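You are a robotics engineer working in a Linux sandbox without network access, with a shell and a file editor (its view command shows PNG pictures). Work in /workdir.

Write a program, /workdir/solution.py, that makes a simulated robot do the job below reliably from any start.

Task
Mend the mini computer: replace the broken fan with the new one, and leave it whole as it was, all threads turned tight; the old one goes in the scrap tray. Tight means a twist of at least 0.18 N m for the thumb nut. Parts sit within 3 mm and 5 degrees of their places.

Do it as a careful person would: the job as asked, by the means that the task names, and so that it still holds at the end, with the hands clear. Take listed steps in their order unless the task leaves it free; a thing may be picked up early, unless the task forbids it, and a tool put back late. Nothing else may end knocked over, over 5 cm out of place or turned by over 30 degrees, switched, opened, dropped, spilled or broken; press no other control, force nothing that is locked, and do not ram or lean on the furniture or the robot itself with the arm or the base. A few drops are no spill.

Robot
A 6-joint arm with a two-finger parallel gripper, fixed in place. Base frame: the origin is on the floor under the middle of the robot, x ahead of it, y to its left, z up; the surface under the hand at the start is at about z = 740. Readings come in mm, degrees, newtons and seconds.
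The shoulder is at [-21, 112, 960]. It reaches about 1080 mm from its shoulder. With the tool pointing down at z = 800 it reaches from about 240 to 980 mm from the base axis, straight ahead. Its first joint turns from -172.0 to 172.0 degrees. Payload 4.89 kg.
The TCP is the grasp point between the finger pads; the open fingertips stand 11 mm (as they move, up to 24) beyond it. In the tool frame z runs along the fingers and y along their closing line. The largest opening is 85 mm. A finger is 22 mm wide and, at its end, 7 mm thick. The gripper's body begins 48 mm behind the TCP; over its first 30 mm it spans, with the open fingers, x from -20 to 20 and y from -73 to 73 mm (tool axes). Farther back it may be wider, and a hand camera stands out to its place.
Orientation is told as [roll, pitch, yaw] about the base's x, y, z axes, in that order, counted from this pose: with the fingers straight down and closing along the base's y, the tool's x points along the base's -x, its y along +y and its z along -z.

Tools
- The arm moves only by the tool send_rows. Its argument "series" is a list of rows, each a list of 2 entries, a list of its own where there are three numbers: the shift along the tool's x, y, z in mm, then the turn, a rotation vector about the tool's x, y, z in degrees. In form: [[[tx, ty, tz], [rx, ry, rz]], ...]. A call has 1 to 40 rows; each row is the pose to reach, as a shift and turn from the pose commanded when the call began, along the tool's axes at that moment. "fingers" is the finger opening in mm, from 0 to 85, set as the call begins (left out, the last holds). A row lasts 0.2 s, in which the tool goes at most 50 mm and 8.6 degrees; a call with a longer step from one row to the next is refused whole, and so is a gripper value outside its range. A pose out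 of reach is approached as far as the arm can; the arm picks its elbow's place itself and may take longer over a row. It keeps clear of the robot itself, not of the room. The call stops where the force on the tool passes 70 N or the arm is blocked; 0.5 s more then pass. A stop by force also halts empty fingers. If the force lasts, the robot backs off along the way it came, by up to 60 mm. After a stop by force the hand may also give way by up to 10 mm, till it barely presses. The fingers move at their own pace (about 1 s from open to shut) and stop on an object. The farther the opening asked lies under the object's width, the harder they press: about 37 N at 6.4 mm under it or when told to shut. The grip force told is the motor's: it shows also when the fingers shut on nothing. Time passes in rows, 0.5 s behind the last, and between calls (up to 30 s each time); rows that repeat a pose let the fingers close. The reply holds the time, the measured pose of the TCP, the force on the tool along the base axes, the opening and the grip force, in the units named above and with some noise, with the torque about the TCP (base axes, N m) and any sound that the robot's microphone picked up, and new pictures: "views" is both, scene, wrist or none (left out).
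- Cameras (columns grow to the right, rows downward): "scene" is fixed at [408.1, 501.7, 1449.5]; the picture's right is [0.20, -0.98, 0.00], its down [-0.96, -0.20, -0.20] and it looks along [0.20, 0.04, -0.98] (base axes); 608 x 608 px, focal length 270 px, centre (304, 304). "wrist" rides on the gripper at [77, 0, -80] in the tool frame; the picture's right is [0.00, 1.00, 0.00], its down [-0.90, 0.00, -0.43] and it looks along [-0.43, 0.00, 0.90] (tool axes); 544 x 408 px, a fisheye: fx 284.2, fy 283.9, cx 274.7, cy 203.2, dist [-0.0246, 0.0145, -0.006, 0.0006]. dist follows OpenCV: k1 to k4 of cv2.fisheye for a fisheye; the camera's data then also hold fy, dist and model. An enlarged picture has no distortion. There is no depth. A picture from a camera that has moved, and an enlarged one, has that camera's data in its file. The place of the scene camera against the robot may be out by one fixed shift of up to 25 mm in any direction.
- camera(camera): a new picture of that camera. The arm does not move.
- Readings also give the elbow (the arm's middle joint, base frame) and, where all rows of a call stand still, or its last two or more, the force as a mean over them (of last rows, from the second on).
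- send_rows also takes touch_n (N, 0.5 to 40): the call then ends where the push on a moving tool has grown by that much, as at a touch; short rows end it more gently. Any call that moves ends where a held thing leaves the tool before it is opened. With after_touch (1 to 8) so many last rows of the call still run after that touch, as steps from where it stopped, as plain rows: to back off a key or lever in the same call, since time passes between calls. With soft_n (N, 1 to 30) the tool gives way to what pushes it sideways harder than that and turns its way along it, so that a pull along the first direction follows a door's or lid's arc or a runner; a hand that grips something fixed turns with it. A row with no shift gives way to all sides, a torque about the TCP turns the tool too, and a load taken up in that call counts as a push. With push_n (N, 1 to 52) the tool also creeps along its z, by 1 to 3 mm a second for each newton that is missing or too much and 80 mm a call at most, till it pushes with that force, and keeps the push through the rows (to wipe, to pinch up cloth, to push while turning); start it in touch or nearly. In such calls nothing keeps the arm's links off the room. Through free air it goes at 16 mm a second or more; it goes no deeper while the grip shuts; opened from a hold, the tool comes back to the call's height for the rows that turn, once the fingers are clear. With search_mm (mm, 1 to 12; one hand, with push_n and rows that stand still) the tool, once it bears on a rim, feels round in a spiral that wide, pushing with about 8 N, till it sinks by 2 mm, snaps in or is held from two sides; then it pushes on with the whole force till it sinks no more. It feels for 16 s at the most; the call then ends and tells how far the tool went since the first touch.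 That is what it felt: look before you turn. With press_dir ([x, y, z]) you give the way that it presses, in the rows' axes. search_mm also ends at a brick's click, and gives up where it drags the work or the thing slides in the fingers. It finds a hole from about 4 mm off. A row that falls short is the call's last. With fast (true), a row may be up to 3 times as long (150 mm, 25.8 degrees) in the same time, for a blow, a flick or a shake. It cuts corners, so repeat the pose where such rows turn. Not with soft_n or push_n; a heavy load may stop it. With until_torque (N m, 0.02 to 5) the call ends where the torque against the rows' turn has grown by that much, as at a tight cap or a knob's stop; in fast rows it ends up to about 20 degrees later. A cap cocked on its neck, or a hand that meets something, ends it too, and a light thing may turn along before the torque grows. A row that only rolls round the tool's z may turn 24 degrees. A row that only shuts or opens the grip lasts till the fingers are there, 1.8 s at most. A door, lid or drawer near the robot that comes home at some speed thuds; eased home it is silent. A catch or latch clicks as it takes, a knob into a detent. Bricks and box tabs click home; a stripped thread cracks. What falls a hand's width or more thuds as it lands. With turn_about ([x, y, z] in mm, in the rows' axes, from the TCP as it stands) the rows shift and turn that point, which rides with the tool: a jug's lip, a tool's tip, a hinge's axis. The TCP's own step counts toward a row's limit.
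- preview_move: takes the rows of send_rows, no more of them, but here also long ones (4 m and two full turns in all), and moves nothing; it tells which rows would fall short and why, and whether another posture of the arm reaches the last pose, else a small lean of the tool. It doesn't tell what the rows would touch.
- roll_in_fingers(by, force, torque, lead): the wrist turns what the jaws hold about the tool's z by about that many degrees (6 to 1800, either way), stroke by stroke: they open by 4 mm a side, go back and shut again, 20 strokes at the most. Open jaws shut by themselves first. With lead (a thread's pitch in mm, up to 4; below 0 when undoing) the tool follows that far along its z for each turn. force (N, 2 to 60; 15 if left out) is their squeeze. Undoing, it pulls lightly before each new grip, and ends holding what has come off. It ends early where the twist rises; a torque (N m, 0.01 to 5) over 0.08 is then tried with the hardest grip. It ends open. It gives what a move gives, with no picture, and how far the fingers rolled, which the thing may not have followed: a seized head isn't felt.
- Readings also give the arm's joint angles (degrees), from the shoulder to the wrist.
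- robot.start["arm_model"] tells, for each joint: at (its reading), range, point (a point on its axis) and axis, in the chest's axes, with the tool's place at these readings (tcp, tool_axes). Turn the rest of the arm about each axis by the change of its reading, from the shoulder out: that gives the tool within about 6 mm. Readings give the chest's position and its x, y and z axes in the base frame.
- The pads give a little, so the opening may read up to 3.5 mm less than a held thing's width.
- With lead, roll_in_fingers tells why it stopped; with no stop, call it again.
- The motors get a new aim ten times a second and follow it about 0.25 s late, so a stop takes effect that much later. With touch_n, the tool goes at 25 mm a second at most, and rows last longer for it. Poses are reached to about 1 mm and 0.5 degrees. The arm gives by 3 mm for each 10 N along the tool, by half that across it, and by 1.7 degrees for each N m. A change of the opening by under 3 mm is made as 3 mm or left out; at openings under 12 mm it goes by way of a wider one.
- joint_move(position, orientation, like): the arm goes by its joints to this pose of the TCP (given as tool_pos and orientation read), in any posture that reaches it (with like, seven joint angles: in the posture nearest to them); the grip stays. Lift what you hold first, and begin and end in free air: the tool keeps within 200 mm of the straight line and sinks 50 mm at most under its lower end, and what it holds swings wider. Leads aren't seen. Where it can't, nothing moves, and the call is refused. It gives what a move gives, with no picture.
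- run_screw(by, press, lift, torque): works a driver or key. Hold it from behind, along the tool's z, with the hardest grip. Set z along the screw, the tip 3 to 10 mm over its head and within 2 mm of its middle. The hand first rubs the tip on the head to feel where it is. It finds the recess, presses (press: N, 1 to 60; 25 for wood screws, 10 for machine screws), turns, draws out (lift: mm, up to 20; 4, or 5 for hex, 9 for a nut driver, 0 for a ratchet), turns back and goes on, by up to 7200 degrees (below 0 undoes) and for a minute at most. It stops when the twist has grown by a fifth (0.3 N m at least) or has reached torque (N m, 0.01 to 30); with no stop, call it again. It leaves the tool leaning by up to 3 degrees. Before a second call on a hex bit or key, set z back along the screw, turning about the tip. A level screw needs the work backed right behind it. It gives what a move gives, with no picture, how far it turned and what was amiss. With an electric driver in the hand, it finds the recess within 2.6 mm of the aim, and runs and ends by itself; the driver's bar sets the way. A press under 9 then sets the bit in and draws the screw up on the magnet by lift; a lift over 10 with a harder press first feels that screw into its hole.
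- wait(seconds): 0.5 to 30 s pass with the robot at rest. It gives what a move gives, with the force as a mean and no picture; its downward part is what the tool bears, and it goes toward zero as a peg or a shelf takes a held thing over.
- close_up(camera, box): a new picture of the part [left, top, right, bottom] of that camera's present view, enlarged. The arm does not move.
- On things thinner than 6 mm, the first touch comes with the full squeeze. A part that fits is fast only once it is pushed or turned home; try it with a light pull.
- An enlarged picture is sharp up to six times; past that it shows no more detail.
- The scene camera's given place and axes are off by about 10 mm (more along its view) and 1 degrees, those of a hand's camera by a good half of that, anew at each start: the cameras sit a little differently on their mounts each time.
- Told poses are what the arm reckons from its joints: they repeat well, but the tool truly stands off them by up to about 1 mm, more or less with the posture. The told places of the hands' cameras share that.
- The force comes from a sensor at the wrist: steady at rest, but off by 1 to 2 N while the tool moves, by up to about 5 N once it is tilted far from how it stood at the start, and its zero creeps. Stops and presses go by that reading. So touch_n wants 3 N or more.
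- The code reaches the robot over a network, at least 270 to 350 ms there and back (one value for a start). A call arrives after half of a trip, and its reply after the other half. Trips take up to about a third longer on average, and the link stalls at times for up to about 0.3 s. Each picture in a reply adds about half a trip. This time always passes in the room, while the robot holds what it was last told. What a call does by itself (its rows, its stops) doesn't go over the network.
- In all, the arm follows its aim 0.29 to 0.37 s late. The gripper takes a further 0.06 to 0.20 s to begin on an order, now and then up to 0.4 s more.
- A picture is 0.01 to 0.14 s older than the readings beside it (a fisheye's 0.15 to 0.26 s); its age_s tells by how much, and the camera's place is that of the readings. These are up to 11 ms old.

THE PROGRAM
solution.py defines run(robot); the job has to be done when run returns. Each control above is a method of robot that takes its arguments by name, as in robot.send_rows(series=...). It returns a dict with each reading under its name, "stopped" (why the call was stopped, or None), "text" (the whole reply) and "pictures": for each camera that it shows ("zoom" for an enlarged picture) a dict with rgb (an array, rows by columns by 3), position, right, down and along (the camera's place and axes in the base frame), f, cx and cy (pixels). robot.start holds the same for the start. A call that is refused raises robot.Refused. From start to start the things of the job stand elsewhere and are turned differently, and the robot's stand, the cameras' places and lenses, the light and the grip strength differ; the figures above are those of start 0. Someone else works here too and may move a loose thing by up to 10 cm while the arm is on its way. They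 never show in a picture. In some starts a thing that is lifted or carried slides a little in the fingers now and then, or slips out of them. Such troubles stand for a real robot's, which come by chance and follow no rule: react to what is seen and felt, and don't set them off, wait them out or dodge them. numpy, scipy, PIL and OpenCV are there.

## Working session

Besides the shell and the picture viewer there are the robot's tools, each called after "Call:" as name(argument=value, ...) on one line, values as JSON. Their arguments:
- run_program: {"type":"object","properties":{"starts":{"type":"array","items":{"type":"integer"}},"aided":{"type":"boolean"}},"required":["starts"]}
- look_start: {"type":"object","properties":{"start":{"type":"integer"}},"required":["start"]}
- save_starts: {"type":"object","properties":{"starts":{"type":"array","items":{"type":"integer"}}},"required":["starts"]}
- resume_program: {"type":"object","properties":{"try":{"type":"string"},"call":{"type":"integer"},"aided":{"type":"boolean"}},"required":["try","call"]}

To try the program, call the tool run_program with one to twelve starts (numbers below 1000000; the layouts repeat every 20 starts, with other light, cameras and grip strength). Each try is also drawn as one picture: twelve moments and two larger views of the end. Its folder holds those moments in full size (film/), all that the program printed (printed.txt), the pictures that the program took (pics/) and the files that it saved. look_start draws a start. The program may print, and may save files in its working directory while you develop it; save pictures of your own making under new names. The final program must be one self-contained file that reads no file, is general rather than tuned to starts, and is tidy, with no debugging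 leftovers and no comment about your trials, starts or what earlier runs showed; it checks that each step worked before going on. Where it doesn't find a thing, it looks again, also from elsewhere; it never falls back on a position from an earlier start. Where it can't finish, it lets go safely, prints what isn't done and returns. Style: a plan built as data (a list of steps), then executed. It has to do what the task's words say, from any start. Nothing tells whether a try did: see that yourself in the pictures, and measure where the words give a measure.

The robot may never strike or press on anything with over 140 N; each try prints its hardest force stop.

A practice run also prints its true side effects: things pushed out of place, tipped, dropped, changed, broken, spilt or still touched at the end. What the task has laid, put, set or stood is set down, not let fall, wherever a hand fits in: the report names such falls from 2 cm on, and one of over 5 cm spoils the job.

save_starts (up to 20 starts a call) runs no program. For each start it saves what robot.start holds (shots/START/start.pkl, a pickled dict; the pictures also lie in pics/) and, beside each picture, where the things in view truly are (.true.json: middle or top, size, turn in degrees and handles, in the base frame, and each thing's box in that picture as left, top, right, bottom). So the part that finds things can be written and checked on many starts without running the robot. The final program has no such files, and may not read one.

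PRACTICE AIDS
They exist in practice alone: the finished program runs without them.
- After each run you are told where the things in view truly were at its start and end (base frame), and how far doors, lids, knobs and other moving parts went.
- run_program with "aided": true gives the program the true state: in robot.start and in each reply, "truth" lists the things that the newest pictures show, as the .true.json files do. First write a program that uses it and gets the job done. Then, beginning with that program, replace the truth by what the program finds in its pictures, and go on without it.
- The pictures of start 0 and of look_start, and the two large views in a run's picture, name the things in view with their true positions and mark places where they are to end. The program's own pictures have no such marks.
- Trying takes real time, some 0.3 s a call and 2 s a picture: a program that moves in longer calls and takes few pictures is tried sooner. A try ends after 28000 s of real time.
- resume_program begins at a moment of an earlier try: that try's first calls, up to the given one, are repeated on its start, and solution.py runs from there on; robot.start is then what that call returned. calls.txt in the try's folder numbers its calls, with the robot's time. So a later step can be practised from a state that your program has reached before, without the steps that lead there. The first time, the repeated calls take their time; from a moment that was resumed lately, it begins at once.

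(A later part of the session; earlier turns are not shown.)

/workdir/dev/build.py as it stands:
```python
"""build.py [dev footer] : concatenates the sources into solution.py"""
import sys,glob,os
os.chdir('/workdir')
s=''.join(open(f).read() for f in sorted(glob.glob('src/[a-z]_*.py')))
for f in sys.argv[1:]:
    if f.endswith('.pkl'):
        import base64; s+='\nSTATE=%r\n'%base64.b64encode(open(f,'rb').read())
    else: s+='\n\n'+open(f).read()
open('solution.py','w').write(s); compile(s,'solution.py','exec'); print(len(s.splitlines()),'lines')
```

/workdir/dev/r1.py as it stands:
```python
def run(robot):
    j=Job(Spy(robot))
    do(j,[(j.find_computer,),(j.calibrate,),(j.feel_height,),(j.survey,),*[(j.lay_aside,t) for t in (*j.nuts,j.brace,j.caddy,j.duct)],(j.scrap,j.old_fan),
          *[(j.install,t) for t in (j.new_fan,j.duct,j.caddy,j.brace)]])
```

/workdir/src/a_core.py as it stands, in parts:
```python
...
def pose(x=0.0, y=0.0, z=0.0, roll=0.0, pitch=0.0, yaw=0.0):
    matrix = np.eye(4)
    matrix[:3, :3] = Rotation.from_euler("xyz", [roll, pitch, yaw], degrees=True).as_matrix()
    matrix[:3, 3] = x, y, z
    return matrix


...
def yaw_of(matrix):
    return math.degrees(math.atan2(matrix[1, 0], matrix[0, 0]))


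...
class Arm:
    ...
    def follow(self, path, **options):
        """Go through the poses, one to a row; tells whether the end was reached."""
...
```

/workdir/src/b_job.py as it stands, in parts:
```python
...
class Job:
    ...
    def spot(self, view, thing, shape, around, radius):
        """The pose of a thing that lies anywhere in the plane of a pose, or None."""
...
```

View /workdir/m1.png

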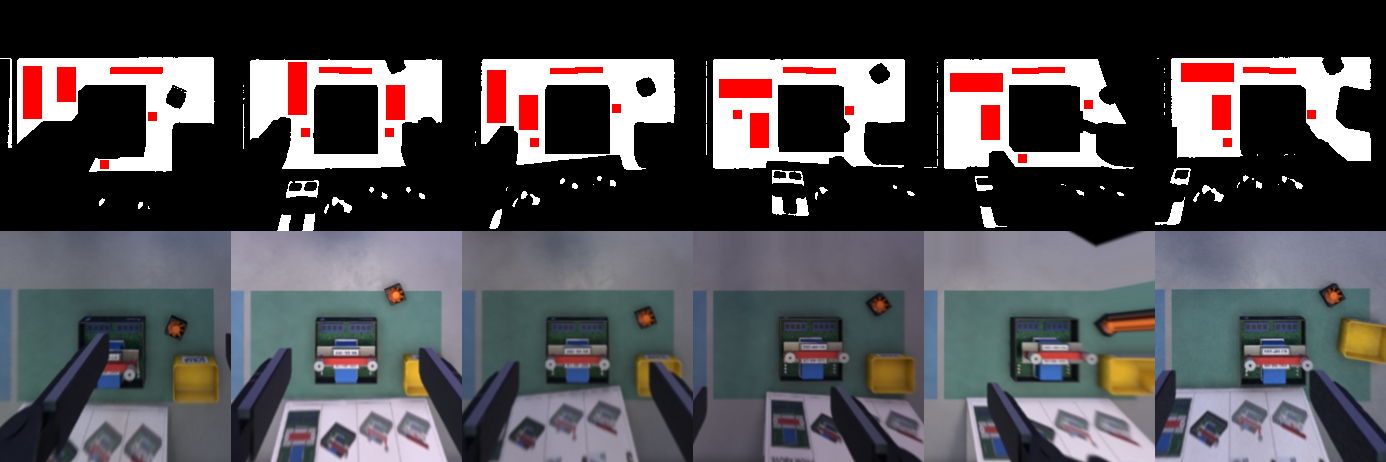

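```bash
cd /workdir && cat > dev/ed.py <<'EOF'
class Ed:
    def __init__(s,f): s.f='/workdir/src/'+f; s.s=open(s.f).read()
    def __call__(s,a,b):
        assert s.s.count(a)==1,(s.s.count(a),a)
        s.s=s.s.replace(a,b); open(s.f,'w').write(s.s)
    def between(s,a,b,new):
        i=s.s.index(a); j=s.s.index(b,i) if b else len(s.s); s.s=s.s[:i]+new+s.s[j:]; open(s.f,'w').write(s.s)
EOF
python3 - <<'EOF'
import sys; sys.path.insert(0,'dev')
from ed import Ed
a=Ed('a_core.py'); b=Ed('b_job.py')
a('return len(spots) == 0 or shape.tint','return len(spots) > 1 and shape.tint')
a('''.sum() / len(points)
    return place, agreement''','''.sum()
    return place, agreement / max(len(points), 0.35 * len(shape.upper))''')
b('''        home = (self.centre @ thing.seat)[:3, 3]
        found.sort(key=lambda spot: norm(spot[0] - home))
        return (pose(*point, yaw=yaw_of(self.centre) + yaw) for point, yaw in found)''','''        home = (self.centre @ thing.seat)[:3, 3]
        found.sort(key=lambda spot: norm(spot[0] - home))
        return (pose(*point, yaw=yaw_of(self.centre) + yaw) for point, yaw in found
                if point[0] < self.centre[0, 3] + 60)       # the leaflet stands behind the mat''')
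EOF
python3 dev/build.py dev/log.py dev/r1.py
```

```text
1045 lines
```

Call:
run_program(starts=[0], aided=true)

```text
start 0: the program crashed; ended at 4 s after 2 calls; force stops 0; side effects: none; picture: runs/009_start0/film.png
truly, at the start (base frame, mm): new fan middle [576.0, 429.0, 747.0], turned 66.0 degrees; drive caddy middle [638.0, 250.0, 783.0], turned -90.0 degrees; red brace middle [638.0, 250.0, 792.0], turned -90.0 degrees; blue air duct middle [661.0, 250.0, 767.0], turned -90.0 degrees; thumb nut middle [638.0, 318.0, 803.0], turned -90.0 degrees; thumb nut middle [638.0, 182.0, 803.0], turned -90.0 degrees; scrap tray top [708.0, 480.0, 744.0], turned -90.0 degrees; open computer case middle [638.0, 250.0, 772.0], turned -90.0 degrees; scrap tray middle [708.0, 480.0, 755.0], turned -90.0 degrees
truly, at the end (base frame, mm): new fan middle [576.0, 429.0, 747.0], turned 66.0 degrees; drive caddy middle [638.0, 250.0, 783.0], turned -90.0 degrees; red brace middle [638.0, 250.0, 792.0], turned -90.0 degrees; blue air duct middle [661.0, 250.0, 767.0], turned -90.0 degrees; thumb nut middle [638.0, 318.0, 803.0], turned -90.0 degrees; thumb nut middle [638.0, 182.0, 803.0], turned -90.0 degrees; scrap tray top [708.0, 480.0, 744.0], turned -90.0 degrees; open computer case middle [638.0, 250.0, 772.0], turned -90.0 degrees; mini computer leaflet middle [897.0, 192.0, 873.0], turned -91.0 degrees; scrap tray middle [708.0, 480.0, 755.0], turned -90.0 degrees
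Traceback (most recent call last):
  File "solution.py", line 1044, in run
    do(j,[(j.find_computer,),(j.calibrate,),(j.feel_height,),(j.survey,),*[(j.lay_aside,t) for t in (*j.nuts,j.brace,j.caddy,j.duct)],(j.scrap,j.old_fan),
    ~~^^^^^^^^^^^^^^^^^^^^^^^^^^^^^^^^^^^^^^^^^^^^^^^^^^^^^^^^^^^^^^^^^^^^^^^^^^^^^^^^^^^^^^^^^^^^^^^^^^^^^^^^^^^^^^^^^^^^^^^^^^^^^^^^^^^^^^^^^^^^^^^^^^^^
  File "solution.py", line 1034, in do
    try: f(*a); break
         ~^^^^
  File "solution.py", line 835, in find_computer
    view, around = self.overlook(x, y, 280)
                   ~~~~~~~~~~~~~^^^^^^^^^^^
  File "solution.py", line 653, in overlook
    view = self.arm.look()
  File "solution.py", line 1004, in look
    v=_look(self,*a,**k); lens={a:b for a,b in v.lens.items() if a!='rgb'}
  File "solution.py", line 525, in look
    return View(picture, self.hand() @ self.mount, self.hand(), self.opening())
                         ~~~~~~~~~^^
  File "solution.py", line 417, in hand
    return pose(*self.reading["tool_pos"], *self.reading["orientation"])
                 ~~~~~~~~~~~~^^^^^^^^^^^^
KeyError: 'tool_pos'
```

```bash
cd /workdir && python3 - <<'EOF'
import sys; sys.path.insert(0,'dev')
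from ed import Ed
a=Ed('a_core.py')
a('''            self.reading = self.robot.camera(camera="wrist")
''','''            self.follow([self.aim], views="wrist")
''')
EOF
python3 dev/build.py dev/log.py dev/r1.py
```

```text
1045 lines
```

Call:
run_program(starts=[0], aided=true)

```text
start 0: the program crashed; ended at 8 s after 4 calls; force stops 0; side effects: none; picture: runs/010_start0/film.png
truly, at the start (base frame, mm): new fan middle [576.0, 429.0, 747.0], turned 66.0 degrees; drive caddy middle [638.0, 250.0, 783.0], turned -90.0 degrees; red brace middle [638.0, 250.0, 792.0], turned -90.0 degrees; blue air duct middle [661.0, 250.0, 767.0], turned -90.0 degrees; thumb nut middle [638.0, 318.0, 803.0], turned -90.0 degrees; thumb nut middle [638.0, 182.0, 803.0], turned -90.0 degrees; scrap tray top [708.0, 480.0, 744.0], turned -90.0 degrees; open computer case middle [638.0, 250.0, 772.0], turned -90.0 degrees; scrap tray middle [708.0, 480.0, 755.0], turned -90.0 degrees
truly, at the end (base frame, mm): new fan middle [576.0, 429.0, 747.0], turned 66.0 degrees; drive caddy middle [638.0, 250.0, 783.0], turned -90.0 degrees; red brace middle [638.0, 250.0, 792.0], turned -90.0 degrees; blue air duct middle [661.0, 250.0, 767.0], turned -90.0 degrees; thumb nut middle [638.0, 318.0, 803.0], turned -90.0 degrees; thumb nut middle [638.0, 182.0, 803.0], turned -90.0 degrees; scrap tray top [708.0, 480.0, 744.0], turned -90.0 degrees; open computer case middle [638.0, 250.0, 772.0], turned -90.0 degrees; mini computer leaflet middle [897.0, 192.0, 873.0], turned -91.0 degrees; scrap tray middle [708.0, 480.0, 755.0], turned -90.0 degrees
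find_computer [] 2 4.2
Traceback (most recent call last):
  File "solution.py", line 1044, in run
    do(j,[(j.find_computer,),(j.calibrate,),(j.feel_height,),(j.survey,),*[(j.lay_aside,t) for t in (*j.nuts,j.brace,j.caddy,j.duct)],(j.scrap,j.old_fan),
    ~~^^^^^^^^^^^^^^^^^^^^^^^^^^^^^^^^^^^^^^^^^^^^^^^^^^^^^^^^^^^^^^^^^^^^^^^^^^^^^^^^^^^^^^^^^^^^^^^^^^^^^^^^^^^^^^^^^^^^^^^^^^^^^^^^^^^^^^^^^^^^^^^^^^^^
  File "solution.py", line 1034, in do
    try: f(*a); break
         ~^^^^
  File "solution.py", line 848, in calibrate
    views.append(arm.look(apply(self.case.pose, whole.corners), 14))
                 ~~~~~~~~^^^^^^^^^^^^^^^^^^^^^^^^^^^^^^^^^^^^^^^^^^
  File "solution.py", line 1004, in look
    v=_look(self,*a,**k); lens={a:b for a,b in v.lens.items() if a!='rgb'}
  File "solution.py", line 525, in look
    return View(picture, self.hand() @ self.mount, self.hand(), self.opening())
                         ~~~~~~~~~^^
  File "solution.py", line 417, in hand
    return pose(*self.reading["tool_pos"], *self.reading["orientation"])
                 ~~~~~~~~~~~~^^^^^^^^^^^^
KeyError: 'tool_pos'
```

```bash
cd /workdir && python3 - <<'EOF'
import sys; sys.path.insert(0,'dev')
from ed import Ed
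a=Ed('a_core.py')
a('''            self.reading = self.robot.close_up(camera="wrist", box=[round(v) for v in (*low, *high)])
            picture = self.reading["pictures"]["zoom"]
''','''            reply = self.robot.close_up(camera="wrist", box=[round(v) for v in (*low, *high)])
            picture = reply["pictures"]["zoom"]
''')
a('''            self.follow([self.aim], views="wrist")
            picture = self.reading["pictures"]["wrist"]
''','''            picture = self.robot.camera(camera="wrist")["pictures"]["wrist"]
''')
a('"""A picture from the wrist: the whole view, or a close-up of the points."""','"""A picture from the resting hand: the whole view, or a close-up of the points."""')
EOF
python3 dev/build.py dev/log.py dev/r1.py
```

```text
1044 lines
```

Call:
run_program(starts=[0], aided=true)

```text
start 0: the program ran to its end; ended at 316 s after 133 calls; force stops 0; side effects: mc nut0 is still touched; mc brace is still touched; picture: runs/011_start0/film.png
truly, at the start (base frame, mm): new fan middle [576.0, 429.0, 747.0], turned 66.0 degrees; drive caddy middle [638.0, 250.0, 783.0], turned -90.0 degrees; red brace middle [638.0, 250.0, 792.0], turned -90.0 degrees; blue air duct middle [661.0, 250.0, 767.0], turned -90.0 degrees; thumb nut middle [638.0, 318.0, 803.0], turned -90.0 degrees; thumb nut middle [638.0, 182.0, 803.0], turned -90.0 degrees; scrap tray top [708.0, 480.0, 744.0], turned -90.0 degrees; open computer case middle [638.0, 250.0, 772.0], turned -90.0 degrees; scrap tray middle [708.0, 480.0, 755.0], turned -90.0 degrees
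truly, at the end (base frame, mm): new fan middle [576.0, 429.0, 747.0], turned 66.0 degrees; drive caddy middle [638.0, 250.0, 783.0], turned -90.0 degrees; red brace middle [638.0, 249.0, 792.0], turned -90.0 degrees; blue air duct middle [661.0, 250.0, 767.0], turned -90.0 degrees; thumb nut middle [637.0, 367.0, 756.0], turned 165.0 degrees; thumb nut middle [570.0, 25.0, 747.0], turned 105.0 degrees; scrap tray top [708.0, 480.0, 744.0], turned -90.0 degrees; open computer case middle [638.0, 250.0, 772.0], turned -90.0 degrees; scrap tray middle [708.0, 480.0, 755.0], turned -90.0 degrees; mini computer leaflet middle [897.0, 192.0, 873.0], turned -91.0 degrees
find_computer [] 2 2.9
calibrate [] 16 26.1
feel_height [] 22 40.8
survey [] 27 51.0
lay_aside ['right thumb nut'] 76 176.0
trouble lay_aside ['left thumb nut'] the left thumb nut has not come down where it should
trouble lay_aside ['left thumb nut'] the left thumb nut has not come down where it should
trouble lay_aside ['left thumb nut'] the left thumb nut has not come down where it should
```

```bash
cd /workdir; grep -v "  true" runs/011_start0/log.txt | cut -c1-230 | sed -n '1,200p' | awk 'NR<75 || NR>108' | head -130
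```

```text
   1 t2.9 send_rows {'series': 10, 'fingers': 85, 'end': [-198.2, -163.9, -14.4, 0.0, 0.0, 0.0]} -> p[600.6, 249.8, 1019.9] o[0.0, 0.1, 0.0] F[0.1, 0.4, 0.1] T[-0.07, 0.02, 0.03] w85.2 g0.0 j11.8 
   2 tNone camera {'camera': 'wrist'} -> pNone oNone FNone TNone wNone gNone j0 
      refine whole [641.5, 251.2, 740.2, -0.0, 0.0, 0.75] 0.59 hand: [41.39, 1.4, -279.63, -0.0, -0.1, 0.75]
      refine whole [631.24, 251.58, 740.0, -0.0, -0.0, -179.98] 0.3 hand: [31.12, 1.78, -279.84, -0.0, 0.1, -179.98]
      refine whole [641.37, 255.24, 740.12, -0.0, 0.01, 0.87] 0.5 hand: [41.26, 5.44, -279.71, -0.0, -0.09, 0.87]
      refine whole [659.07, 251.25, 739.98, 0.0, -0.0, 0.32] 0.3 hand: [58.96, 1.45, -279.81, 0.0, -0.1, 0.32]
      refine whole [641.69, 235.36, 740.15, -0.0, 0.0, 1.02] 0.45 hand: [41.58, -14.44, -279.68, -0.0, -0.1, 1.02]
      refine whole [703.75, 251.34, 740.0, 0.0, -0.0, 0.11] 0.29 hand: [103.64, 1.54, -279.72, 0.0, -0.1, 0.11]
===== find_computer  state 2 mount [-76.4, 1.6, 79.2, 154.56, 0.01, 89.98] bench 740.0 case [641.5, 251.2, 740.2, -0.0, 0.0, 0.75]
   3 t6.3 send_rows {'series': 6, 'fingers': 85, 'end': [-11.5, 1.2, 79.8, 0.0, 0.0, 0.0]} -> p[611.9, 251.4, 940.5] o[0.0, 0.0, 0.0] F[0.1, 0.2, 0.2] T[-0.06, 0.0, 0.01] w85.2 g0.0 j11.7 
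   4 tNone close_up {'camera': 'wrist', 'box': [158, 81, 385, 272]} -> pNone oNone FNone TNone wNone gNone j0 
   5 t8.8 send_rows {'series': 4, 'fingers': 85, 'end': [0.0, 0.0, 0.0, 0.0, 0.0, 61.9]} -> p[612.0, 251.3, 940.6] o[-0.1, 0.0, -62.0] F[0.1, 0.1, 0.5] T[-0.02, 0.0, 0.03] w85.2 g0.0 j73.7 
   6 t11.3 send_rows {'series': 7, 'fingers': 85, 'end': [7.0, 71.8, 70.0, 0.0, 0.0, 28.1]} -> p[671.6, 291.5, 870.0] o[-0.2, -0.3, -90.1] F[0.1, 0.2, 0.4] T[-0.04, 0.0, -0.01] w85.2 g0.1 j104.2 
   7 tNone close_up {'camera': 'wrist', 'box': [91, 93, 382, 356]} -> pNone oNone FNone TNone wNone gNone j0 
   8 t13.9 send_rows {'series': 4, 'fingers': 85, 'end': [0.0, 0.0, 0.0, 0.0, 0.0, -52.3]} -> p[671.5, 291.4, 870.0] o[-0.1, 0.0, -37.5] F[-0.1, 0.2, 0.5] T[-0.04, -0.02, 0.01] w85.2 g0.1 j51.6 
   9 t16.4 send_rows {'series': 7, 'fingers': 85, 'end': [-23.4, -95.7, 0.0, 0.0, 0.0, -27.7]} -> p[631.2, 200.8, 870.4] o[0.0, 0.2, -10.0] F[-0.2, 0.2, 0.2] T[-0.02, -0.02, 0.01] w85.2 g0.1 j16.6 
  10 tNone close_up {'camera': 'wrist', 'box': [166, 49, 490, 311]} -> pNone oNone FNone TNone wNone gNone j0 
  11 t19.1 send_rows {'series': 5, 'fingers': 85, 'end': [0.0, 0.0, 0.0, 0.0, 0.0, -73.1]} -> p[631.3, 200.8, 870.7] o[0.1, 0.0, 63.0] F[0.3, -0.1, 0.0] T[0.01, 0.05, 0.01] w85.2 g0.0 j-56.4 
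  12 t21.3 send_rows {'series': 6, 'fingers': 85, 'end': [-36.0, -26.6, 0.0, 0.0, 0.0, -16.9]} -> p[672.1, 221.3, 870.1] o[0.2, 0.1, 80.1] F[0.1, 0.2, 0.0] T[-0.03, -0.01, 0.01] w85.2 g0.0 j-72.1 
  13 tNone close_up {'camera': 'wrist', 'box': [146, 64, 443, 347]} -> pNone oNone FNone TNone wNone gNone j0 
  14 t23.8 send_rows {'series': 4, 'fingers': 85, 'end': [0.0, 0.0, 0.0, 0.0, 0.0, -63.0]} -> p[672.1, 221.2, 870.2] o[0.3, 0.1, 143.0] F[-0.1, 0.0, 0.0] T[-0.06, -0.02, 0.01] w85.2 g0.1 j-134.9 
  15 t26.1 send_rows {'series': 6, 'fingers': 85, 'end': [-60.1, -29.9, -20.0, 0.0, 0.0, -22.0]} -> p[642.0, 280.9, 890.7] o[-0.2, -0.1, 165.1] F[0.3, -0.2, -0.1] T[0.03, 0.01, 0.01] w85.2 g0.0 j-151.4 
  16 tNone close_up {'camera': 'wrist', 'box': [141, 49, 451, 294]} -> pNone oNone FNone TNone wNone gNone j0 
      refine whole [640.54, 251.34, 746.31, 0.32, -0.44, 0.82] 0.95 hand: [28.64, -0.06, -194.19, 0.32, -0.44, 0.82]
      refine whole [639.19, 248.01, 745.96, -0.47, -0.31, 0.8] 0.92 hand: [42.89, -31.9, -124.37, -0.18, -0.52, 90.9]
      refine whole [638.61, 250.09, 745.95, 0.23, -0.29, 0.79] 0.95 hand: [-0.83, 49.83, -124.45, 0.19, -0.49, 10.79]
      refine whole [637.73, 251.45, 746.21, 0.46, 0.29, 0.9] 0.92 hand: [24.01, 38.61, -123.98, 0.53, 0.07, -79.2]
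      refine whole [636.67, 249.97, 746.05, -0.18, 0.53, 0.87] 0.96 hand: [-3.06, 31.77, -144.53, -0.39, 0.49, -164.23]
      refine whole [638.1, 250.13, 740.48, -0.03, 0.12, -0.19] 0.95 hand: [26.2, -1.27, -200.02, -0.03, 0.12, -0.19]
      refine whole [638.16, 250.32, 740.19, 0.07, 0.04, -0.22] 0.92 hand: [40.56, -32.91, -130.14, 0.37, -0.15, 89.88]
      refine whole [637.67, 249.99, 740.09, -0.03, 0.32, -0.22] 0.95 hand: [-1.71, 49.57, -130.31, -0.07, 0.12, 9.78]
      refine whole [638.2, 250.27, 740.17, -0.15, 0.03, -0.11] 0.92 hand: [22.94, 37.92, -130.02, -0.08, -0.19, -80.21]
      refine whole [638.12, 249.97, 740.36, 0.03, -0.1, -0.14] 0.96 hand: [-4.47, 31.41, -150.23, -0.19, -0.14, -165.24]
===== calibrate  state 16 mount [-76.15, 3.99, 74.33, 155.11, 0.38, 88.96] bench 740.0 case [638.12, 250.15, 740.2, -0.0, 0.0, -0.18]
  17 t31.2 send_rows {'series': 8, 'fingers': 4, 'end': [0.0, 0.0, 0.0, 0.0, 0.0, 147.9]} -> p[641.7, 280.9, 890.0] o[-0.3, 0.0, 17.1] F[0.5, 0.4, 0.0] T[-0.06, 0.07, -0.01] w3.1 g0.0 j-3.2 
  18 t33.5 send_rows {'series': 6, 'fingers': 4, 'end': [12.3, -28.7, 34.2, 0.0, 0.0, 17.3]} -> p[638.0, 249.9, 855.8] o[-0.2, 0.1, -0.3] F[0.1, 0.3, 0.5] T[-0.05, 0.02, 0.03] w3.1 g0.2 j11.5 
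  19 t35.4 send_rows {'series': 4, 'end': [0.0, 0.0, 28.4, 0.0, 0.0, 0.0]} -> p[638.5, 249.9, 828.0] o[-0.2, 0.1, -0.3] F[0.1, 0.3, 0.3] T[-0.06, 0.02, 0.01] w3.1 g0.1 j11.4 
  20 t37.9 send_rows {'series': 11, 'touch_n': 3, 'end': [0.0, 0.0, 14.0, 0.0, 0.0, -0.0]} -> p[638.3, 250.0, 820.2] o[-0.2, 0.1, -0.3] F[0.8, 0.2, 0.9] T[-0.05, 0.07, 0.02] w3.1 g0.1 j11.4 stopped in row 8: the force on the tool 
  21 t39.4 send_rows {'series': 2, 'end': [0.0, 0.0, 1.2, 0.0, 0.0, -0.0]} -> p[638.2, 250.0, 820.1] o[-0.1, 0.0, -0.3] F[0.3, 0.5, 2.8] T[-0.06, 0.07, 0.02] w3.1 g0.1 j11.4 
  22 t40.8 wait {'seconds': 0.5} -> p[638.2, 250.0, 820.1] o[-0.1, 0.0, -0.3] F[0.31, 0.53, 2.96] T[-0.08, 0.06, 0.03] w3.1 g0.2 j11.4 
===== feel_height  state 22 mount [-76.15, 3.99, 73.87, 155.11, 0.38, 88.96] bench 739.53 case [638.12, 250.15, 739.53, 0.0, 0.0, -0.18]
  23 t43.4 send_rows {'series': 8, 'touch_n': 5, 'end': [0.0, 0.0, -36.5, 0.0, 0.0, -0.0]} -> p[638.3, 250.2, 855.4] o[-0.2, 0.0, -0.3] F[0.1, 0.3, -0.1] T[-0.07, 0.0, 0.0] w3.1 g0.1 j11.4 
  24 t46.1 send_rows {'series': 8, 'fingers': 85, 'end': [39.6, -130.1, -104.0, 0.0, 0.0, -0.2]} -> p[598.4, 120.0, 959.6] o[-0.1, -0.1, -0.3] F[-0.1, 0.3, 0.1] T[-0.03, -0.05, 0.0] w85.2 g0.2 j-1.2 
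  25 tNone camera {'camera': 'wrist'} -> pNone oNone FNone TNone wNone gNone j0 
      refine TRAY [834.64, 36.91, 739.55, 0.0, -0.01, -6.99] 0.47 hand: [236.28, -81.47, -220.61, 0.09, 0.1, -6.69]
      refine TRAY [846.26, 25.99, 739.54, -0.0, 0.0, 87.96] 0.51 hand: [247.96, -92.33, -220.66, 0.1, -0.1, 88.26]
      refine TRAY [825.21, 39.46, 739.53, -0.0, 0.0, -9.05] 0.49 hand: [226.84, -78.97, -220.6, 0.08, 0.11, -8.75]
      refine TRAY [843.1, 33.47, 739.53, -0.0, 0.0, -10.73] 0.41 hand: [244.77, -84.87, -220.65, 0.08, 0.12, -10.43]
      refine TRAY [593.0, 276.58, 739.53, -0.0, 0.0, -90.72] 0.46 hand: [-6.61, 156.93, -219.78, -0.1, 0.1, -90.42]
      refine TRAY [673.83, 276.54, 739.54, -0.0, -0.0, 86.95] 0.57 hand: [74.22, 157.32, -219.92, 0.1, -0.1, 87.25]
      refine NEW_FAN [706.86, 316.73, 739.53, 0.0, -0.0, 0.63] 0.0 hand: [107.05, 197.68, -219.91, 0.1, 0.1, 0.93]
      refine NEW_FAN [708.86, 267.27, 739.53, 0.0, 0.0, 0.0] 0.0 hand: [109.3, 148.23, -220.0, 0.1, 0.1, 0.3]
      refine NEW_FAN [838.8, 58.34, 739.54, -0.0, -0.0, -2.11] 0.53 hand: [240.34, -60.01, -220.59, 0.09, 0.1, -1.81]
      refine NEW_FAN [838.33, 12.14, 739.54, -0.0, -0.0, -6.3] 0.53 hand: [240.1, -106.21, -220.66, 0.09, 0.11, -6.0]
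      refine NEW_FAN [708.86, 252.42, 739.53, 0.0, 0.0, 0.0] 0.0 hand: [109.38, 133.38, -220.02, 0.1, 0.1, 0.3]
      refine NEW_FAN [705.01, 188.16, 739.53, 0.0, -0.0, 1.76] 0.51 hand: [105.87, 69.1, -220.13, 0.1, 0.1, 2.06]
  26 t51.0 send_rows {'series': 11, 'fingers': 85, 'end': [-0.0, 300.0, 0.0, 0.0, 0.0, 0.0]} -> p[597.9, 420.6, 959.4] o[-0.1, 0.0, -0.2] F[0.1, 0.3, 0.1] T[-0.04, 0.01, -0.01] w85.2 g0.1 j27.0 
  27 tNone camera {'camera': 'wrist'} -> pNone oNone FNone TNone wNone gNone j0 
      refine TRAY [707.55, 479.43, 739.56, -0.0, -0.0, 90.1] 0.75 hand: [109.45, 59.59, -219.74, -0.0, -0.1, 90.3]
      refine TRAY [695.8, 479.41, 739.54, -0.0, 0.0, -89.71] 0.71 hand: [97.69, 59.53, -219.75, -0.0, 0.1, -89.51]
      refine TRAY [721.46, 479.42, 739.55, -0.0, 0.0, -89.91] 0.66 hand: [123.36, 59.63, -219.75, -0.0, 0.1, -89.71]
      refine TRAY [708.6, 468.63, 739.53, -0.0, -0.0, -88.37] 0.37 hand: [110.53, 48.8, -219.79, 0.0, 0.1, -88.17]
      refine TRAY [707.99, 485.21, 739.53, 0.0, -0.0, 88.13] 0.49 hand: [109.86, 65.38, -219.75, 0.0, -0.1, 88.33]
      refine TRAY [686.12, 479.41, 739.55, -0.0, 0.0, -89.94] 0.55 hand: [88.01, 59.5, -219.75, -0.0, 0.1, -89.74]
      refine NEW_FAN [575.52, 428.75, 739.55, -0.0, -0.0, -24.19] 0.86 hand: [-22.41, 8.45, -219.84, 0.09, 0.04, -23.99]
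      refine NEW_FAN [707.53, 227.08, 739.53, 0.0, 0.0, 0.0] 0.0 hand: [110.3, -192.75, -220.2, 0.1, -0.0, 0.2]
      refine NEW_FAN [708.52, 308.51, 739.54, -0.0, 0.0, -1.11] 0.28 hand: [111.01, -111.32, -220.06, 0.1, 0.0, -0.91]
      refine NEW_FAN [707.53, 243.28, 739.53, 0.0, 0.0, 0.0] 0.0 hand: [110.24, -176.55, -220.17, 0.1, -0.0, 0.2]
      refine NEW_FAN [707.63, 294.54, 739.54, -0.0, 0.0, -0.49] 0.46 hand: [110.17, -125.29, -220.08, 0.1, 0.0, -0.29]
      refine NEW_FAN [707.53, 252.73, 739.53, 0.0, 0.0, 4.09] 0.0 hand: [110.21, -167.1, -220.16, 0.1, -0.01, 4.29]
===== survey  state 27 mount [-76.15, 3.99, 73.87, 155.11, 0.38, 88.96] bench 739.53 case [638.12, 250.15, 739.53, 0.0, 0.0, -0.18]
  28 t55.9 send_rows {'series': 5, 'fingers': 35, 'end': [0.0, 0.0, 0.0, 0.0, 0.0, 89.6]} -> p[598.2, 420.4, 959.5] o[-0.2, -0.1, -89.5] F[0.2, 0.3, 0.0] T[-0.03, 0.02, 0.01] w34.8 g0.1 j116.2 
  29 t59.2 send_rows {'series': 11, 'fingers': 35, 'end': [-238.3, 38.2, 104.0, 0.0, 0.0, 60.6]} -> p[638.0, 182.2, 855.6] o[-0.2, 0.0, -150.1] F[0.0, 0.7, 0.3] T[-0.1, 0.0, 0.03] w34.8 g0.0 j154.7 
  30 tNone close_up {'camera': 'wrist', 'box': [65, 49, 407, 318]} -> pNone oNone FNone TNone wNone gNone j0 
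  63 t149.9 wait {'seconds': 0.5} -> p[638.1, 182.1, 831.7] o[-0.1, 0.3, 164.7] F[-0.15, 0.12, -0.12] T[-0.02, -0.02, 0.0] w24.0 g32.3 j-160.0 
  64 t151.1 send_rows {'series': 1, 'end': [0.0, 0.0, -0.8, 0.0, 0.0, -0.0]} -> p[638.0, 181.9, 832.5] o[-0.1, 0.3, 164.7] F[0.1, 0.3, 0.1] T[-0.06, 0.02, 0.0] w24.0 g31.9 j-160.0 
  65 t152.5 wait {'seconds': 0.5} -> p[638.0, 181.9, 832.5] o[-0.1, 0.3, 164.7] F[0.14, 0.33, -0.01] T[-0.05, 0.02, 0.0] w24.0 g31.1 j-160.0 
  66 t153.8 send_rows {'series': 1, 'end': [0.0, 0.0, -0.8, 0.0, 0.0, -0.0]} -> p[638.0, 181.9, 833.6] o[-0.1, 0.3, 164.7] F[0.1, 0.1, 0.1] T[-0.02, 0.02, 0.0] w24.0 g32.1 j-160.0 
  67 t155.2 wait {'seconds': 0.5} -> p[638.0, 181.9, 833.6] o[-0.1, 0.3, 164.7] F[0.17, 0.15, 0.04] T[-0.05, 0.04, 0.0] w24.0 g31.4 j-160.0 
  68 t156.4 send_rows {'series': 1, 'end': [0.0, 0.0, -0.8, 0.0, 0.0, -0.0]} -> p[638.1, 182.0, 834.4] o[-0.1, 0.3, 164.7] F[0.0, 0.2, 0.1] T[-0.03, -0.01, 0.01] w24.0 g31.3 j-160.0 
  69 t157.9 wait {'seconds': 0.5} -> p[638.1, 182.0, 834.4] o[-0.1, 0.3, 164.7] F[0.1, 0.21, 0.1] T[-0.03, 0.02, 0.0] w24.0 g31.8 j-160.0 
  70 t160.6 send_rows {'series': 8, 'touch_n': 5, 'end': [0.1, 0.0, -20.9, 0.0, 0.0, -0.0]} -> p[637.9, 181.8, 855.1] o[-0.1, 0.3, 164.7] F[0.2, 0.1, 0.1] T[0.0, 0.01, 0.01] w24.0 g31.5 j-160.0 
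  71 t163.3 send_rows {'series': 8, 'end': [-25.9, 169.1, 0.1, 0.0, -0.3, 15.0]} -> p[568.7, 25.3, 855.3] o[-0.1, 0.0, 150.1] F[0.2, 0.3, -0.3] T[-0.03, 0.02, 0.01] w24.0 g31.5 j-162.5 
  72 tNone close_up {'camera': 'wrist', 'box': [220, 227, 317, 314]} -> pNone oNone FNone TNone wNone gNone j0 
      refine NUT [567.99, 25.68, 827.32, -0.59, 0.47, -97.28] 0.87 hand: [0.8, 0.07, -27.98, -0.62, 0.38, 112.62]
  73 t166.2 send_rows {'series': 6, 'end': [0.6, 0.0, 54.0, -0.3, 0.7, 22.6]} -> p[568.4, 25.3, 801.3] o[0.0, 0.8, 127.2] F[0.5, 0.1, 0.4] T[0.01, 0.04, 0.03] w24.0 g31.9 j-139.3 
  74 t169.6 send_rows {'series': 13, 'touch_n': 3, 'end': [-0.5, -0.1, 38.0, 0.0, 0.0, 0.0]} -> p[569.4, 24.9, 767.3] o[0.0, 0.8, 127.2] F[0.4, -0.3, 0.3] T[0.05, 0.01, 0.04] w24.0 g31.2 j-139.3 stopped in row 13: the force on the
  75 t171.3 send_rows {'series': 1, 'fingers': 35.0, 'end': [-0.0, 0.0, 0.0, 0.0, 0.0, 0.0]} -> p[569.4, 24.9, 767.3] o[0.0, 0.8, 127.2] F[0.23, -0.12, 0.26] T[0.05, 0.0, 0.04] w35.2 g0.0 j-139.3 
  76 t176.0 send_rows {'series': 18, 'touch_n': 5, 'end': [1.1, 0.2, -88.2, 0.0, 0.0, 0.0]} -> p[568.8, 25.2, 855.5] o[0.0, 0.8, 127.2] F[-0.1, 0.1, -0.5] T[-0.01, -0.02, 0.01] w35.2 g0.0 j-139.3 
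===== lay_aside right thumb nut state 76 mount [-76.15, 3.99, 73.87, 155.11, 0.38, 88.96] bench 739.53 case [638.24, 249.94, 739.89, 0.03, -0.02, -0.19]
  77 t179.1 send_rows {'series': 10, 'fingers': 35, 'end': [-0.0, 0.0, 0.0, -0.0, -0.0, -150.8]} -> p[568.8, 25.1, 855.6] o[0.3, -0.7, -82.1] F[0.0, -0.1, 0.1] T[0.01, -0.01, 0.0] w35.2 g0.1 j69.9 
  78 t182.5 send_rows {'series': 12, 'fingers': 35, 'end': [280.2, 109.8, -2.9, 0.6, 0.4, 68.2]} -> p[638.6, 317.8, 855.3] o[0.0, 0.0, -150.1] F[0.2, 0.0, 0.4] T[0.02, 0.02, 0.01] w35.2 g0.0 j167.1 
  79 tNone close_up {'camera': 'wrist', 'box': [171, 49, 490, 355]} -> pNone oNone FNone TNone wNone gNone j0 
      refine CASE [637.39, 249.79, 739.68, 0.06, 0.0, -0.17] 0.89 hand: [34.95, 58.35, -115.62, 0.06, 0.0, 149.93]
  80 tNone close_up {'camera': 'wrist', 'box': [223, 190, 317, 278]} -> pNone oNone FNone TNone wNone gNone j0 
      refine NUT [637.83, 317.78, 796.19, 0.06, 0.03, -15.02] 0.81 hand: [0.68, -0.36, -59.11, 0.06, 0.03, 135.08]
  81 t185.9 send_rows {'series': 5, 'end': [-0.6, -0.2, 0.6, 0.1, 0.0, -15.2]} -> p[638.5, 317.9, 854.8] o[0.1, 0.1, -135.0] F[0.5, -0.3, 0.2] T[0.05, 0.06, 0.0] w35.2 g0.0 j152.1 
  82 t187.4 send_rows {'series': 2, 'end': [-0.4, -0.3, 1.1, 0.1, -0.0, 0.0]} -> p[637.3, 317.8, 853.9] o[0.1, 0.1, -135.0] F[0.1, 0.0, -0.1] T[0.02, 0.02, 0.02] w35.2 g0.0 j152.1 
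  83 t189.0 send_rows {'series': 2, 'end': [0.2, 0.3, 1.3, 0.1, -0.0, 0.0]} -> p[637.7, 317.6, 852.6] o[-0.2, -0.4, -135.1] F[-0.2, 0.2, 0.2] T[-0.05, -0.03, 0.01] w35.2 g0.1 j152.1 
  84 t191.9 send_rows {'series': 9, 'touch_n': 4, 'end': [0.0, 0.1, 28.7, -0.0, -0.0, -0.0]} -> p[637.9, 317.7, 823.7] o[-0.2, -0.3, -135.0] F[0.0, -0.2, 0.5] T[0.03, 0.0, 0.03] w35.2 g0.0 j152.1 
  85 t193.5 send_rows {'series': 1, 'fingers': 15.0, 'end': [0.0, 0.0, 0.0, -0.0, -0.0, -0.0]} -> p[637.9, 317.7, 823.8] o[-0.2, -0.3, -135.0] F[0.11, -0.18, 0.57] T[0.01, 0.02, 0.03] w25.9 g35.2 j152.1 
  86 t197.4 send_rows {'series': 14, 'fingers': 15, 'end': [0.0, -0.0, -0.8, -0.0, -0.0, 60.0]} -> p[637.5, 318.2, 824.6] o[0.1, -0.1, 164.8] F[-0.3, 0.6, 0.5] T[-0.04, -0.02, -0.01] w25.9 g36.0 j-147.6 
  87 t201.7 send_rows {'series': 14, 'fingers': 35, 'end': [0.0, 0.0, 0.0, -0.0, 0.0, -60.0]} -> p[637.8, 317.4, 824.8] o[-0.2, 0.0, -135.0] F[-0.1, 0.2, 0.0] T[-0.02, -0.01, 0.01] w34.8 g0.0 j152.0 
  88 t206.3 send_rows {'series': 14, 'fingers': 15, 'end': [0.0, -0.0, -0.8, -0.0, 0.0, 60.0]} -> p[637.7, 318.2, 825.7] o[0.1, -0.3, 165.0] F[-0.1, 2.6, 0.8] T[0.05, 0.03, 0.0] w24.0 g31.2 j-147.9 
  89 t210.3 send_rows {'series': 14, 'fingers': 35, 'end': [0.0, -0.0, 0.0, -0.0, 0.0, -60.0]} -> p[637.7, 318.0, 825.5] o[-0.2, 0.1, -135.0] F[-0.1, 0.3, 0.1] T[-0.03, 0.0, 0.03] w35.2 g0.0 j152.1 
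  90 t214.8 send_rows {'series': 14, 'fingers': 15, 'end': [0.0, 0.0, -0.8, -0.0, -0.0, 60.0]} -> p[638.0, 318.1, 826.5] o[0.1, -0.1, 164.9] F[0.1, 0.1, 0.7] T[-0.06, 0.12, 0.0] w25.6 g34.6 j-147.8 
  91 t218.9 send_rows {'series': 14, 'fingers': 35, 'end': [-0.0, -0.0, 0.0, -0.0, 0.0, -60.0]} -> p[638.0, 318.2, 826.5] o[-0.4, 0.0, -135.2] F[0.1, 0.4, 0.2] T[-0.04, -0.01, 0.01] w35.5 g0.1 j152.1 
  92 t223.3 send_rows {'series': 14, 'fingers': 15, 'end': [0.0, 0.0, -0.8, -0.0, -0.0, 60.0]} -> p[638.3, 318.1, 827.1] o[0.2, -0.3, 164.7] F[0.1, 0.3, 0.1] T[-0.02, 0.01, -0.02] w25.6 g36.9 j-147.7 
  93 t227.6 send_rows {'series': 14, 'fingers': 35, 'end': [-0.0, 0.0, 0.0, -0.0, 0.0, -60.0]} -> p[638.3, 318.0, 827.0] o[-0.2, 0.1, -135.0] F[0.1, 0.4, 0.2] T[-0.05, 0.0, 0.01] w35.5 g0.1 j152.0 
  94 t231.9 send_rows {'series': 14, 'fingers': 15, 'end': [0.0, 0.0, -0.8, -0.0, -0.0, 60.0]} -> p[638.1, 318.1, 828.1] o[0.2, -0.4, 164.7] F[-0.1, 0.3, 0.3] T[-0.02, 0.0, -0.01] w24.0 g31.6 j-147.6 
  95 t236.2 send_rows {'series': 14, 'fingers': 35, 'end': [0.0, -0.0, -0.0, -0.0, -0.0, -60.0]} -> p[638.0, 318.0, 828.0] o[-0.3, 0.1, -135.0] F[0.2, -0.1, 0.4] T[0.01, -0.01, 0.03] w35.2 g0.1 j152.0 
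  96 t240.4 send_rows {'series': 14, 'fingers': 15, 'end': [0.0, 0.0, -0.8, 0.0, 0.0, 60.0]} -> p[638.2, 318.0, 828.9] o[0.3, -0.4, 165.0] F[-0.1, 0.2, 0.5] T[-0.02, 0.01, -0.02] w25.6 g34.9 j-147.9 
  97 t241.7 send_rows {'series': 1, 'end': [-0.0, -0.0, -0.8, -0.0, 0.0, 0.0]} -> p[638.2, 318.0, 828.9] o[0.3, -0.4, 165.0] F[0.4, 0.4, -2.5] T[-0.02, 0.0, 0.01] w25.6 g34.3 j-147.9 
  98 t243.1 wait {'seconds': 0.5} -> p[638.2, 318.0, 828.9] o[0.3, -0.4, 165.0] F[0.13, 0.28, -2.78] T[-0.03, 0.01, 0.01] w25.6 g34.3 j-147.9 
  99 t244.4 send_rows {'series': 1, 'end': [0.0, 0.0, 0.8, -0.0, 0.0, 0.0]} -> p[638.2, 318.0, 828.9] o[0.3, -0.4, 165.0] F[-0.3, 0.2, 0.0] T[-0.05, 0.01, 0.02] w25.6 g34.4 j-147.9 
 100 t248.4 send_rows {'series': 14, 'fingers': 35, 'end': [0.0, -0.0, -0.0, -0.0, -0.0, -60.0]} -> p[638.1, 318.0, 828.9] o[-0.2, 0.1, -135.0] F[0.4, 0.3, 0.3] T[-0.06, 0.07, 0.03] w35.5 g0.2 j152.0 
 101 t252.7 send_rows {'series': 14, 'fingers': 15, 'end': [-0.0, 0.0, -0.8, 0.0, 0.0, 60.0]} -> p[638.2, 317.9, 829.8] o[0.1, -0.3, 164.7] F[0.0, 0.5, 0.2] T[-0.05, -0.02, -0.03] w25.6 g36.6 j-147.7 
 102 t253.9 send_rows {'series': 1, 'end': [-0.0, -0.0, -0.8, -0.0, 0.0, -0.0]} -> p[638.2, 317.9, 829.8] o[0.1, -0.3, 164.7] F[-0.1, 0.4, -0.1] T[-0.05, -0.02, 0.01] w25.6 g36.6 j-147.7 
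 103 t255.3 wait {'seconds': 0.5} -> p[638.2, 317.9, 829.8] o[0.1, -0.3, 164.7] F[0.07, 0.33, 0.09] T[-0.03, 0.02, 0.02] w25.6 g36.5 j-147.7 
 104 t256.7 send_rows {'series': 1, 'end': [-0.0, -0.0, -0.8, -0.0, 0.0, -0.0]} -> p[638.2, 317.9, 829.8] o[0.1, -0.3, 164.7] F[0.2, 0.5, -2.6] T[-0.05, -0.02, 0.02] w25.6 g36.6 j-147.7 
 105 t258.1 wait {'seconds': 0.5} -> p[638.2, 317.9, 829.8] o[0.1, -0.3, 164.7] F[0.0, 0.34, -3.04] T[-0.04, 0.01, 0.01] w25.6 g36.5 j-147.7 
 106 t259.5 send_rows {'series': 1, 'end': [0.0, 0.0, 1.6, -0.0, 0.0, -0.0]} -> p[638.2, 317.9, 829.8] o[0.1, -0.3, 164.8] F[-0.4, 0.3, -0.1] T[-0.05, 0.0, 0.02] w25.6 g37.0 j-147.7 
 107 t263.6 send_rows {'series': 14, 'fingers': 35, 'end': [-0.0, -0.0, 0.0, -0.0, 0.0, -60.0]} -> p[638.1, 317.8, 829.5] o[-0.2, 0.0, -135.2] F[0.3, 0.3, -0.1] T[-0.05, 0.03, 0.01] w35.5 g0.0 j152.2 
 108 t267.8 send_rows {'series': 14, 'fingers': 15, 'end': [0.0, 0.0, -0.8, -0.0, 0.0, 60.0]} -> p[638.2, 317.9, 829.8] o[0.2, -0.2, 164.8] F[0.8, 0.4, 0.0] T[-0.07, 0.1, 0.03] w24.0 g31.4 j-147.7 
 109 t269.1 send_rows {'series': 1, 'end': [-0.0, -0.0, -0.8, -0.0, 0.0, 0.0]} -> p[638.0, 317.9, 830.8] o[0.1, -0.2, 164.8] F[0.6, 0.3, -0.2] T[-0.04, 0.1, 0.02] w24.0 g32.1 j-147.7 
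 110 t270.5 wait {'seconds': 0.5} -> p[638.0, 317.9, 830.8] o[0.1, -0.2, 164.8] F[0.64, 0.3, -0.36] T[-0.07, 0.08, 0.02] w24.0 g31.6 j-147.7 
 111 t271.8 send_rows {'series': 1, 'end': [-0.0, -0.0, -0.8, -0.0, 0.0, 0.0]} -> p[638.2, 318.0, 831.7] o[0.1, -0.2, 164.8] F[0.6, 0.3, -0.4] T[-0.06, 0.08, 0.02] w24.0 g31.7 j-147.7 
 112 t273.2 wait {'seconds': 0.5} -> p[638.2, 318.0, 831.7] o[0.1, -0.2, 164.8] F[0.46, 0.35, -0.35] T[-0.05, 0.08, 0.01] w24.0 g32.1 j-147.7 
 113 t274.5 send_rows {'series': 1, 'end': [-0.0, -0.0, -0.8, -0.0, 0.0, 0.0]} -> p[638.5, 318.1, 832.8] o[0.1, -0.2, 164.8] F[0.3, 0.0, 0.0] T[0.01, 0.04, 0.0] w24.0 g32.0 j-147.7 
 114 t275.9 wait {'seconds': 0.5} -> p[638.5, 318.1, 832.7] o[0.1, -0.2, 164.8] F[0.3, 0.14, -0.16] T[-0.01, 0.04, 0.0] w24.0 g31.4 j-147.7 
```

```bash
cd /workdir && grep -v "  true" runs/011_start0/log.txt | cut -c1-250 | tail -32
```

```text
 108 t267.8 send_rows {'series': 14, 'fingers': 15, 'end': [0.0, 0.0, -0.8, -0.0, 0.0, 60.0]} -> p[638.2, 317.9, 829.8] o[0.2, -0.2, 164.8] F[0.8, 0.4, 0.0] T[-0.07, 0.1, 0.03] w24.0 g31.4 j-147.7 
 109 t269.1 send_rows {'series': 1, 'end': [-0.0, -0.0, -0.8, -0.0, 0.0, 0.0]} -> p[638.0, 317.9, 830.8] o[0.1, -0.2, 164.8] F[0.6, 0.3, -0.2] T[-0.04, 0.1, 0.02] w24.0 g32.1 j-147.7 
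 110 t270.5 wait {'seconds': 0.5} -> p[638.0, 317.9, 830.8] o[0.1, -0.2, 164.8] F[0.64, 0.3, -0.36] T[-0.07, 0.08, 0.02] w24.0 g31.6 j-147.7 
 111 t271.8 send_rows {'series': 1, 'end': [-0.0, -0.0, -0.8, -0.0, 0.0, 0.0]} -> p[638.2, 318.0, 831.7] o[0.1, -0.2, 164.8] F[0.6, 0.3, -0.4] T[-0.06, 0.08, 0.02] w24.0 g31.7 j-147.7 
 112 t273.2 wait {'seconds': 0.5} -> p[638.2, 318.0, 831.7] o[0.1, -0.2, 164.8] F[0.46, 0.35, -0.35] T[-0.05, 0.08, 0.01] w24.0 g32.1 j-147.7 
 113 t274.5 send_rows {'series': 1, 'end': [-0.0, -0.0, -0.8, -0.0, 0.0, 0.0]} -> p[638.5, 318.1, 832.8] o[0.1, -0.2, 164.8] F[0.3, 0.0, 0.0] T[0.01, 0.04, 0.0] w24.0 g32.0 j-147.7 
 114 t275.9 wait {'seconds': 0.5} -> p[638.5, 318.1, 832.7] o[0.1, -0.2, 164.8] F[0.3, 0.14, -0.16] T[-0.01, 0.04, 0.0] w24.0 g31.4 j-147.7 
 115 t277.1 send_rows {'series': 1, 'end': [-0.0, -0.0, -0.8, -0.0, 0.0, 0.0]} -> p[638.2, 317.9, 833.4] o[0.1, -0.2, 164.8] F[0.9, 0.3, -0.3] T[-0.04, 0.12, 0.01] w24.0 g32.0 j-147.7 
 116 t278.5 wait {'seconds': 0.5} -> p[638.2, 317.9, 833.4] o[0.1, -0.2, 164.8] F[0.7, 0.27, -0.2] T[-0.04, 0.11, 0.02] w24.0 g32.3 j-147.7 
 117 t279.8 send_rows {'series': 1, 'end': [-0.0, -0.0, -0.8, -0.0, 0.0, 0.0]} -> p[638.2, 317.9, 833.4] o[0.1, -0.2, 164.8] F[0.7, 0.2, -0.2] T[-0.02, 0.11, 0.01] w24.0 g31.9 j-147.7 
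 118 t281.2 wait {'seconds': 0.5} -> p[638.2, 317.9, 833.4] o[0.1, -0.2, 164.8] F[0.75, 0.24, -0.19] T[-0.03, 0.09, 0.01] w24.0 g31.4 j-147.7 
 119 t283.8 send_rows {'series': 8, 'touch_n': 5, 'end': [-0.1, -0.0, -21.0, -0.0, 0.0, 0.0]} -> p[638.0, 318.0, 855.2] o[0.1, -0.2, 164.8] F[-0.1, 0.3, -0.1] T[-0.07, -0.02, 0.01] w24.0 g31.9 j-147.7 
 120 t286.0 send_rows {'series': 5, 'end': [-15.0, -47.2, 0.1, -0.1, 0.2, -14.9]} -> p[635.7, 367.4, 855.3] o[0.1, 0.3, 179.8] F[0.3, -0.2, 0.0] T[0.01, 0.02, 0.01] w24.0 g31.5 j-158.5 
 121 tNone close_up {'camera': 'wrist', 'box': [224, 231, 314, 312]} -> pNone oNone FNone TNone wNone gNone j0 
      refine NUT [635.05, 367.28, 827.53, -0.22, -0.09, -68.4] 0.85 hand: [0.79, 0.07, -27.77, -0.46, 0.12, 111.8]
 122 t288.7 send_rows {'series': 5, 'end': [0.5, -0.2, 54.2, 0.1, 0.5, -8.2]} -> p[636.1, 367.3, 801.1] o[0.2, 0.4, -172.1] F[0.3, 0.3, 0.5] T[-0.06, 0.04, 0.04] w24.0 g31.3 j-166.6 
 123 t291.1 send_rows {'series': 13, 'touch_n': 3, 'end': [-0.3, 0.0, 38.0, 0.0, -0.0, 0.0]} -> p[636.1, 367.2, 776.2] o[0.2, 0.4, -172.1] F[0.2, 0.4, 0.5] T[-0.03, 0.03, 0.02] w24.0 g31.2 j-166.6 stopped in row 8: the force on the tool changed by as
TROUBLE the left thumb nut has not come down where it should
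 124 t296.2 send_rows {'series': 20, 'touch_n': 5, 'end': [0.7, -0.1, -79.3, 0.0, -0.0, 0.0]} -> p[637.2, 367.1, 855.2] o[0.2, 0.4, -172.1] F[0.5, 0.4, -0.4] T[-0.07, 0.07, 0.0] w24.0 g31.9 j-166.6 
 125 t298.2 send_rows {'series': 4, 'end': [0.0, 0.0, 0.0, -0.1, -0.5, 0.0]} -> p[636.4, 366.9, 855.1] o[0.2, -0.1, -172.1] F[0.2, 0.1, -0.5] T[-0.01, 0.03, 0.01] w24.0 g31.8 j-166.6 
 126 tNone close_up {'camera': 'wrist', 'box': [226, 231, 316, 314]} -> pNone oNone FNone TNone wNone gNone j0 
      refine NUT [635.36, 366.58, 827.08, -0.83, -0.03, -60.59] 0.86 hand: [1.03, 0.07, -28.02, -0.67, 0.12, 111.51]
 127 t300.8 send_rows {'series': 5, 'end': [0.1, 0.0, 54.0, 0.1, 0.7, -0.3]} -> p[637.0, 367.3, 801.3] o[-0.1, 0.5, -171.8] F[0.5, 0.3, 0.1] T[-0.06, 0.06, 0.02] w24.0 g31.7 j-167.0 
 128 t303.2 send_rows {'series': 13, 'touch_n': 3, 'end': [-0.4, 0.1, 38.0, -0.0, -0.0, -0.0]} -> p[637.1, 367.2, 776.2] o[-0.1, 0.5, -171.8] F[0.1, 0.5, 1.0] T[-0.03, 0.0, 0.01] w24.0 g32.1 j-167.0 stopped in row 8: the force on the tool changed by 
TROUBLE the left thumb nut has not come down where it should
 129 t308.3 send_rows {'series': 20, 'touch_n': 5, 'end': [0.9, -0.2, -79.3, -0.0, -0.0, -0.0]} -> p[636.9, 367.2, 855.4] o[-0.1, 0.5, -171.8] F[0.8, 0.5, -0.6] T[-0.08, 0.12, 0.01] w24.0 g32.0 j-167.0 
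 130 t310.2 send_rows {'series': 4, 'end': [0.0, 0.0, 0.0, -0.1, -0.7, 0.0]} -> p[636.9, 367.1, 855.4] o[-0.1, 0.0, -171.8] F[0.7, 0.2, -0.5] T[-0.05, 0.09, 0.02] w24.0 g31.8 j-167.0 
 131 tNone close_up {'camera': 'wrist', 'box': [226, 231, 316, 314]} -> pNone oNone FNone TNone wNone gNone j0 
      refine NUT [635.51, 366.89, 827.06, -0.97, 0.37, -60.19] 0.94 hand: [1.4, 0.06, -28.34, -1.0, 0.28, 111.61]
 132 t312.9 send_rows {'series': 5, 'end': [0.2, 0.0, 53.6, 0.1, 1.0, 0.1]} -> p[636.6, 367.1, 802.0] o[-0.1, 0.9, -171.8] F[0.3, 0.0, 0.2] T[0.0, 0.06, 0.04] w24.0 g32.1 j-167.0 
 133 t315.5 send_rows {'series': 13, 'touch_n': 3, 'end': [-0.7, 0.1, 38.0, -0.0, 0.0, -0.0]} -> p[636.9, 367.4, 775.8] o[-0.1, 0.9, -171.8] F[0.2, 0.3, 0.8] T[-0.04, 0.03, 0.03] w24.0 g32.0 j-167.0 stopped in row 8: the force on the tool changed by 
TROUBLE the left thumb nut has not come down where it should
```

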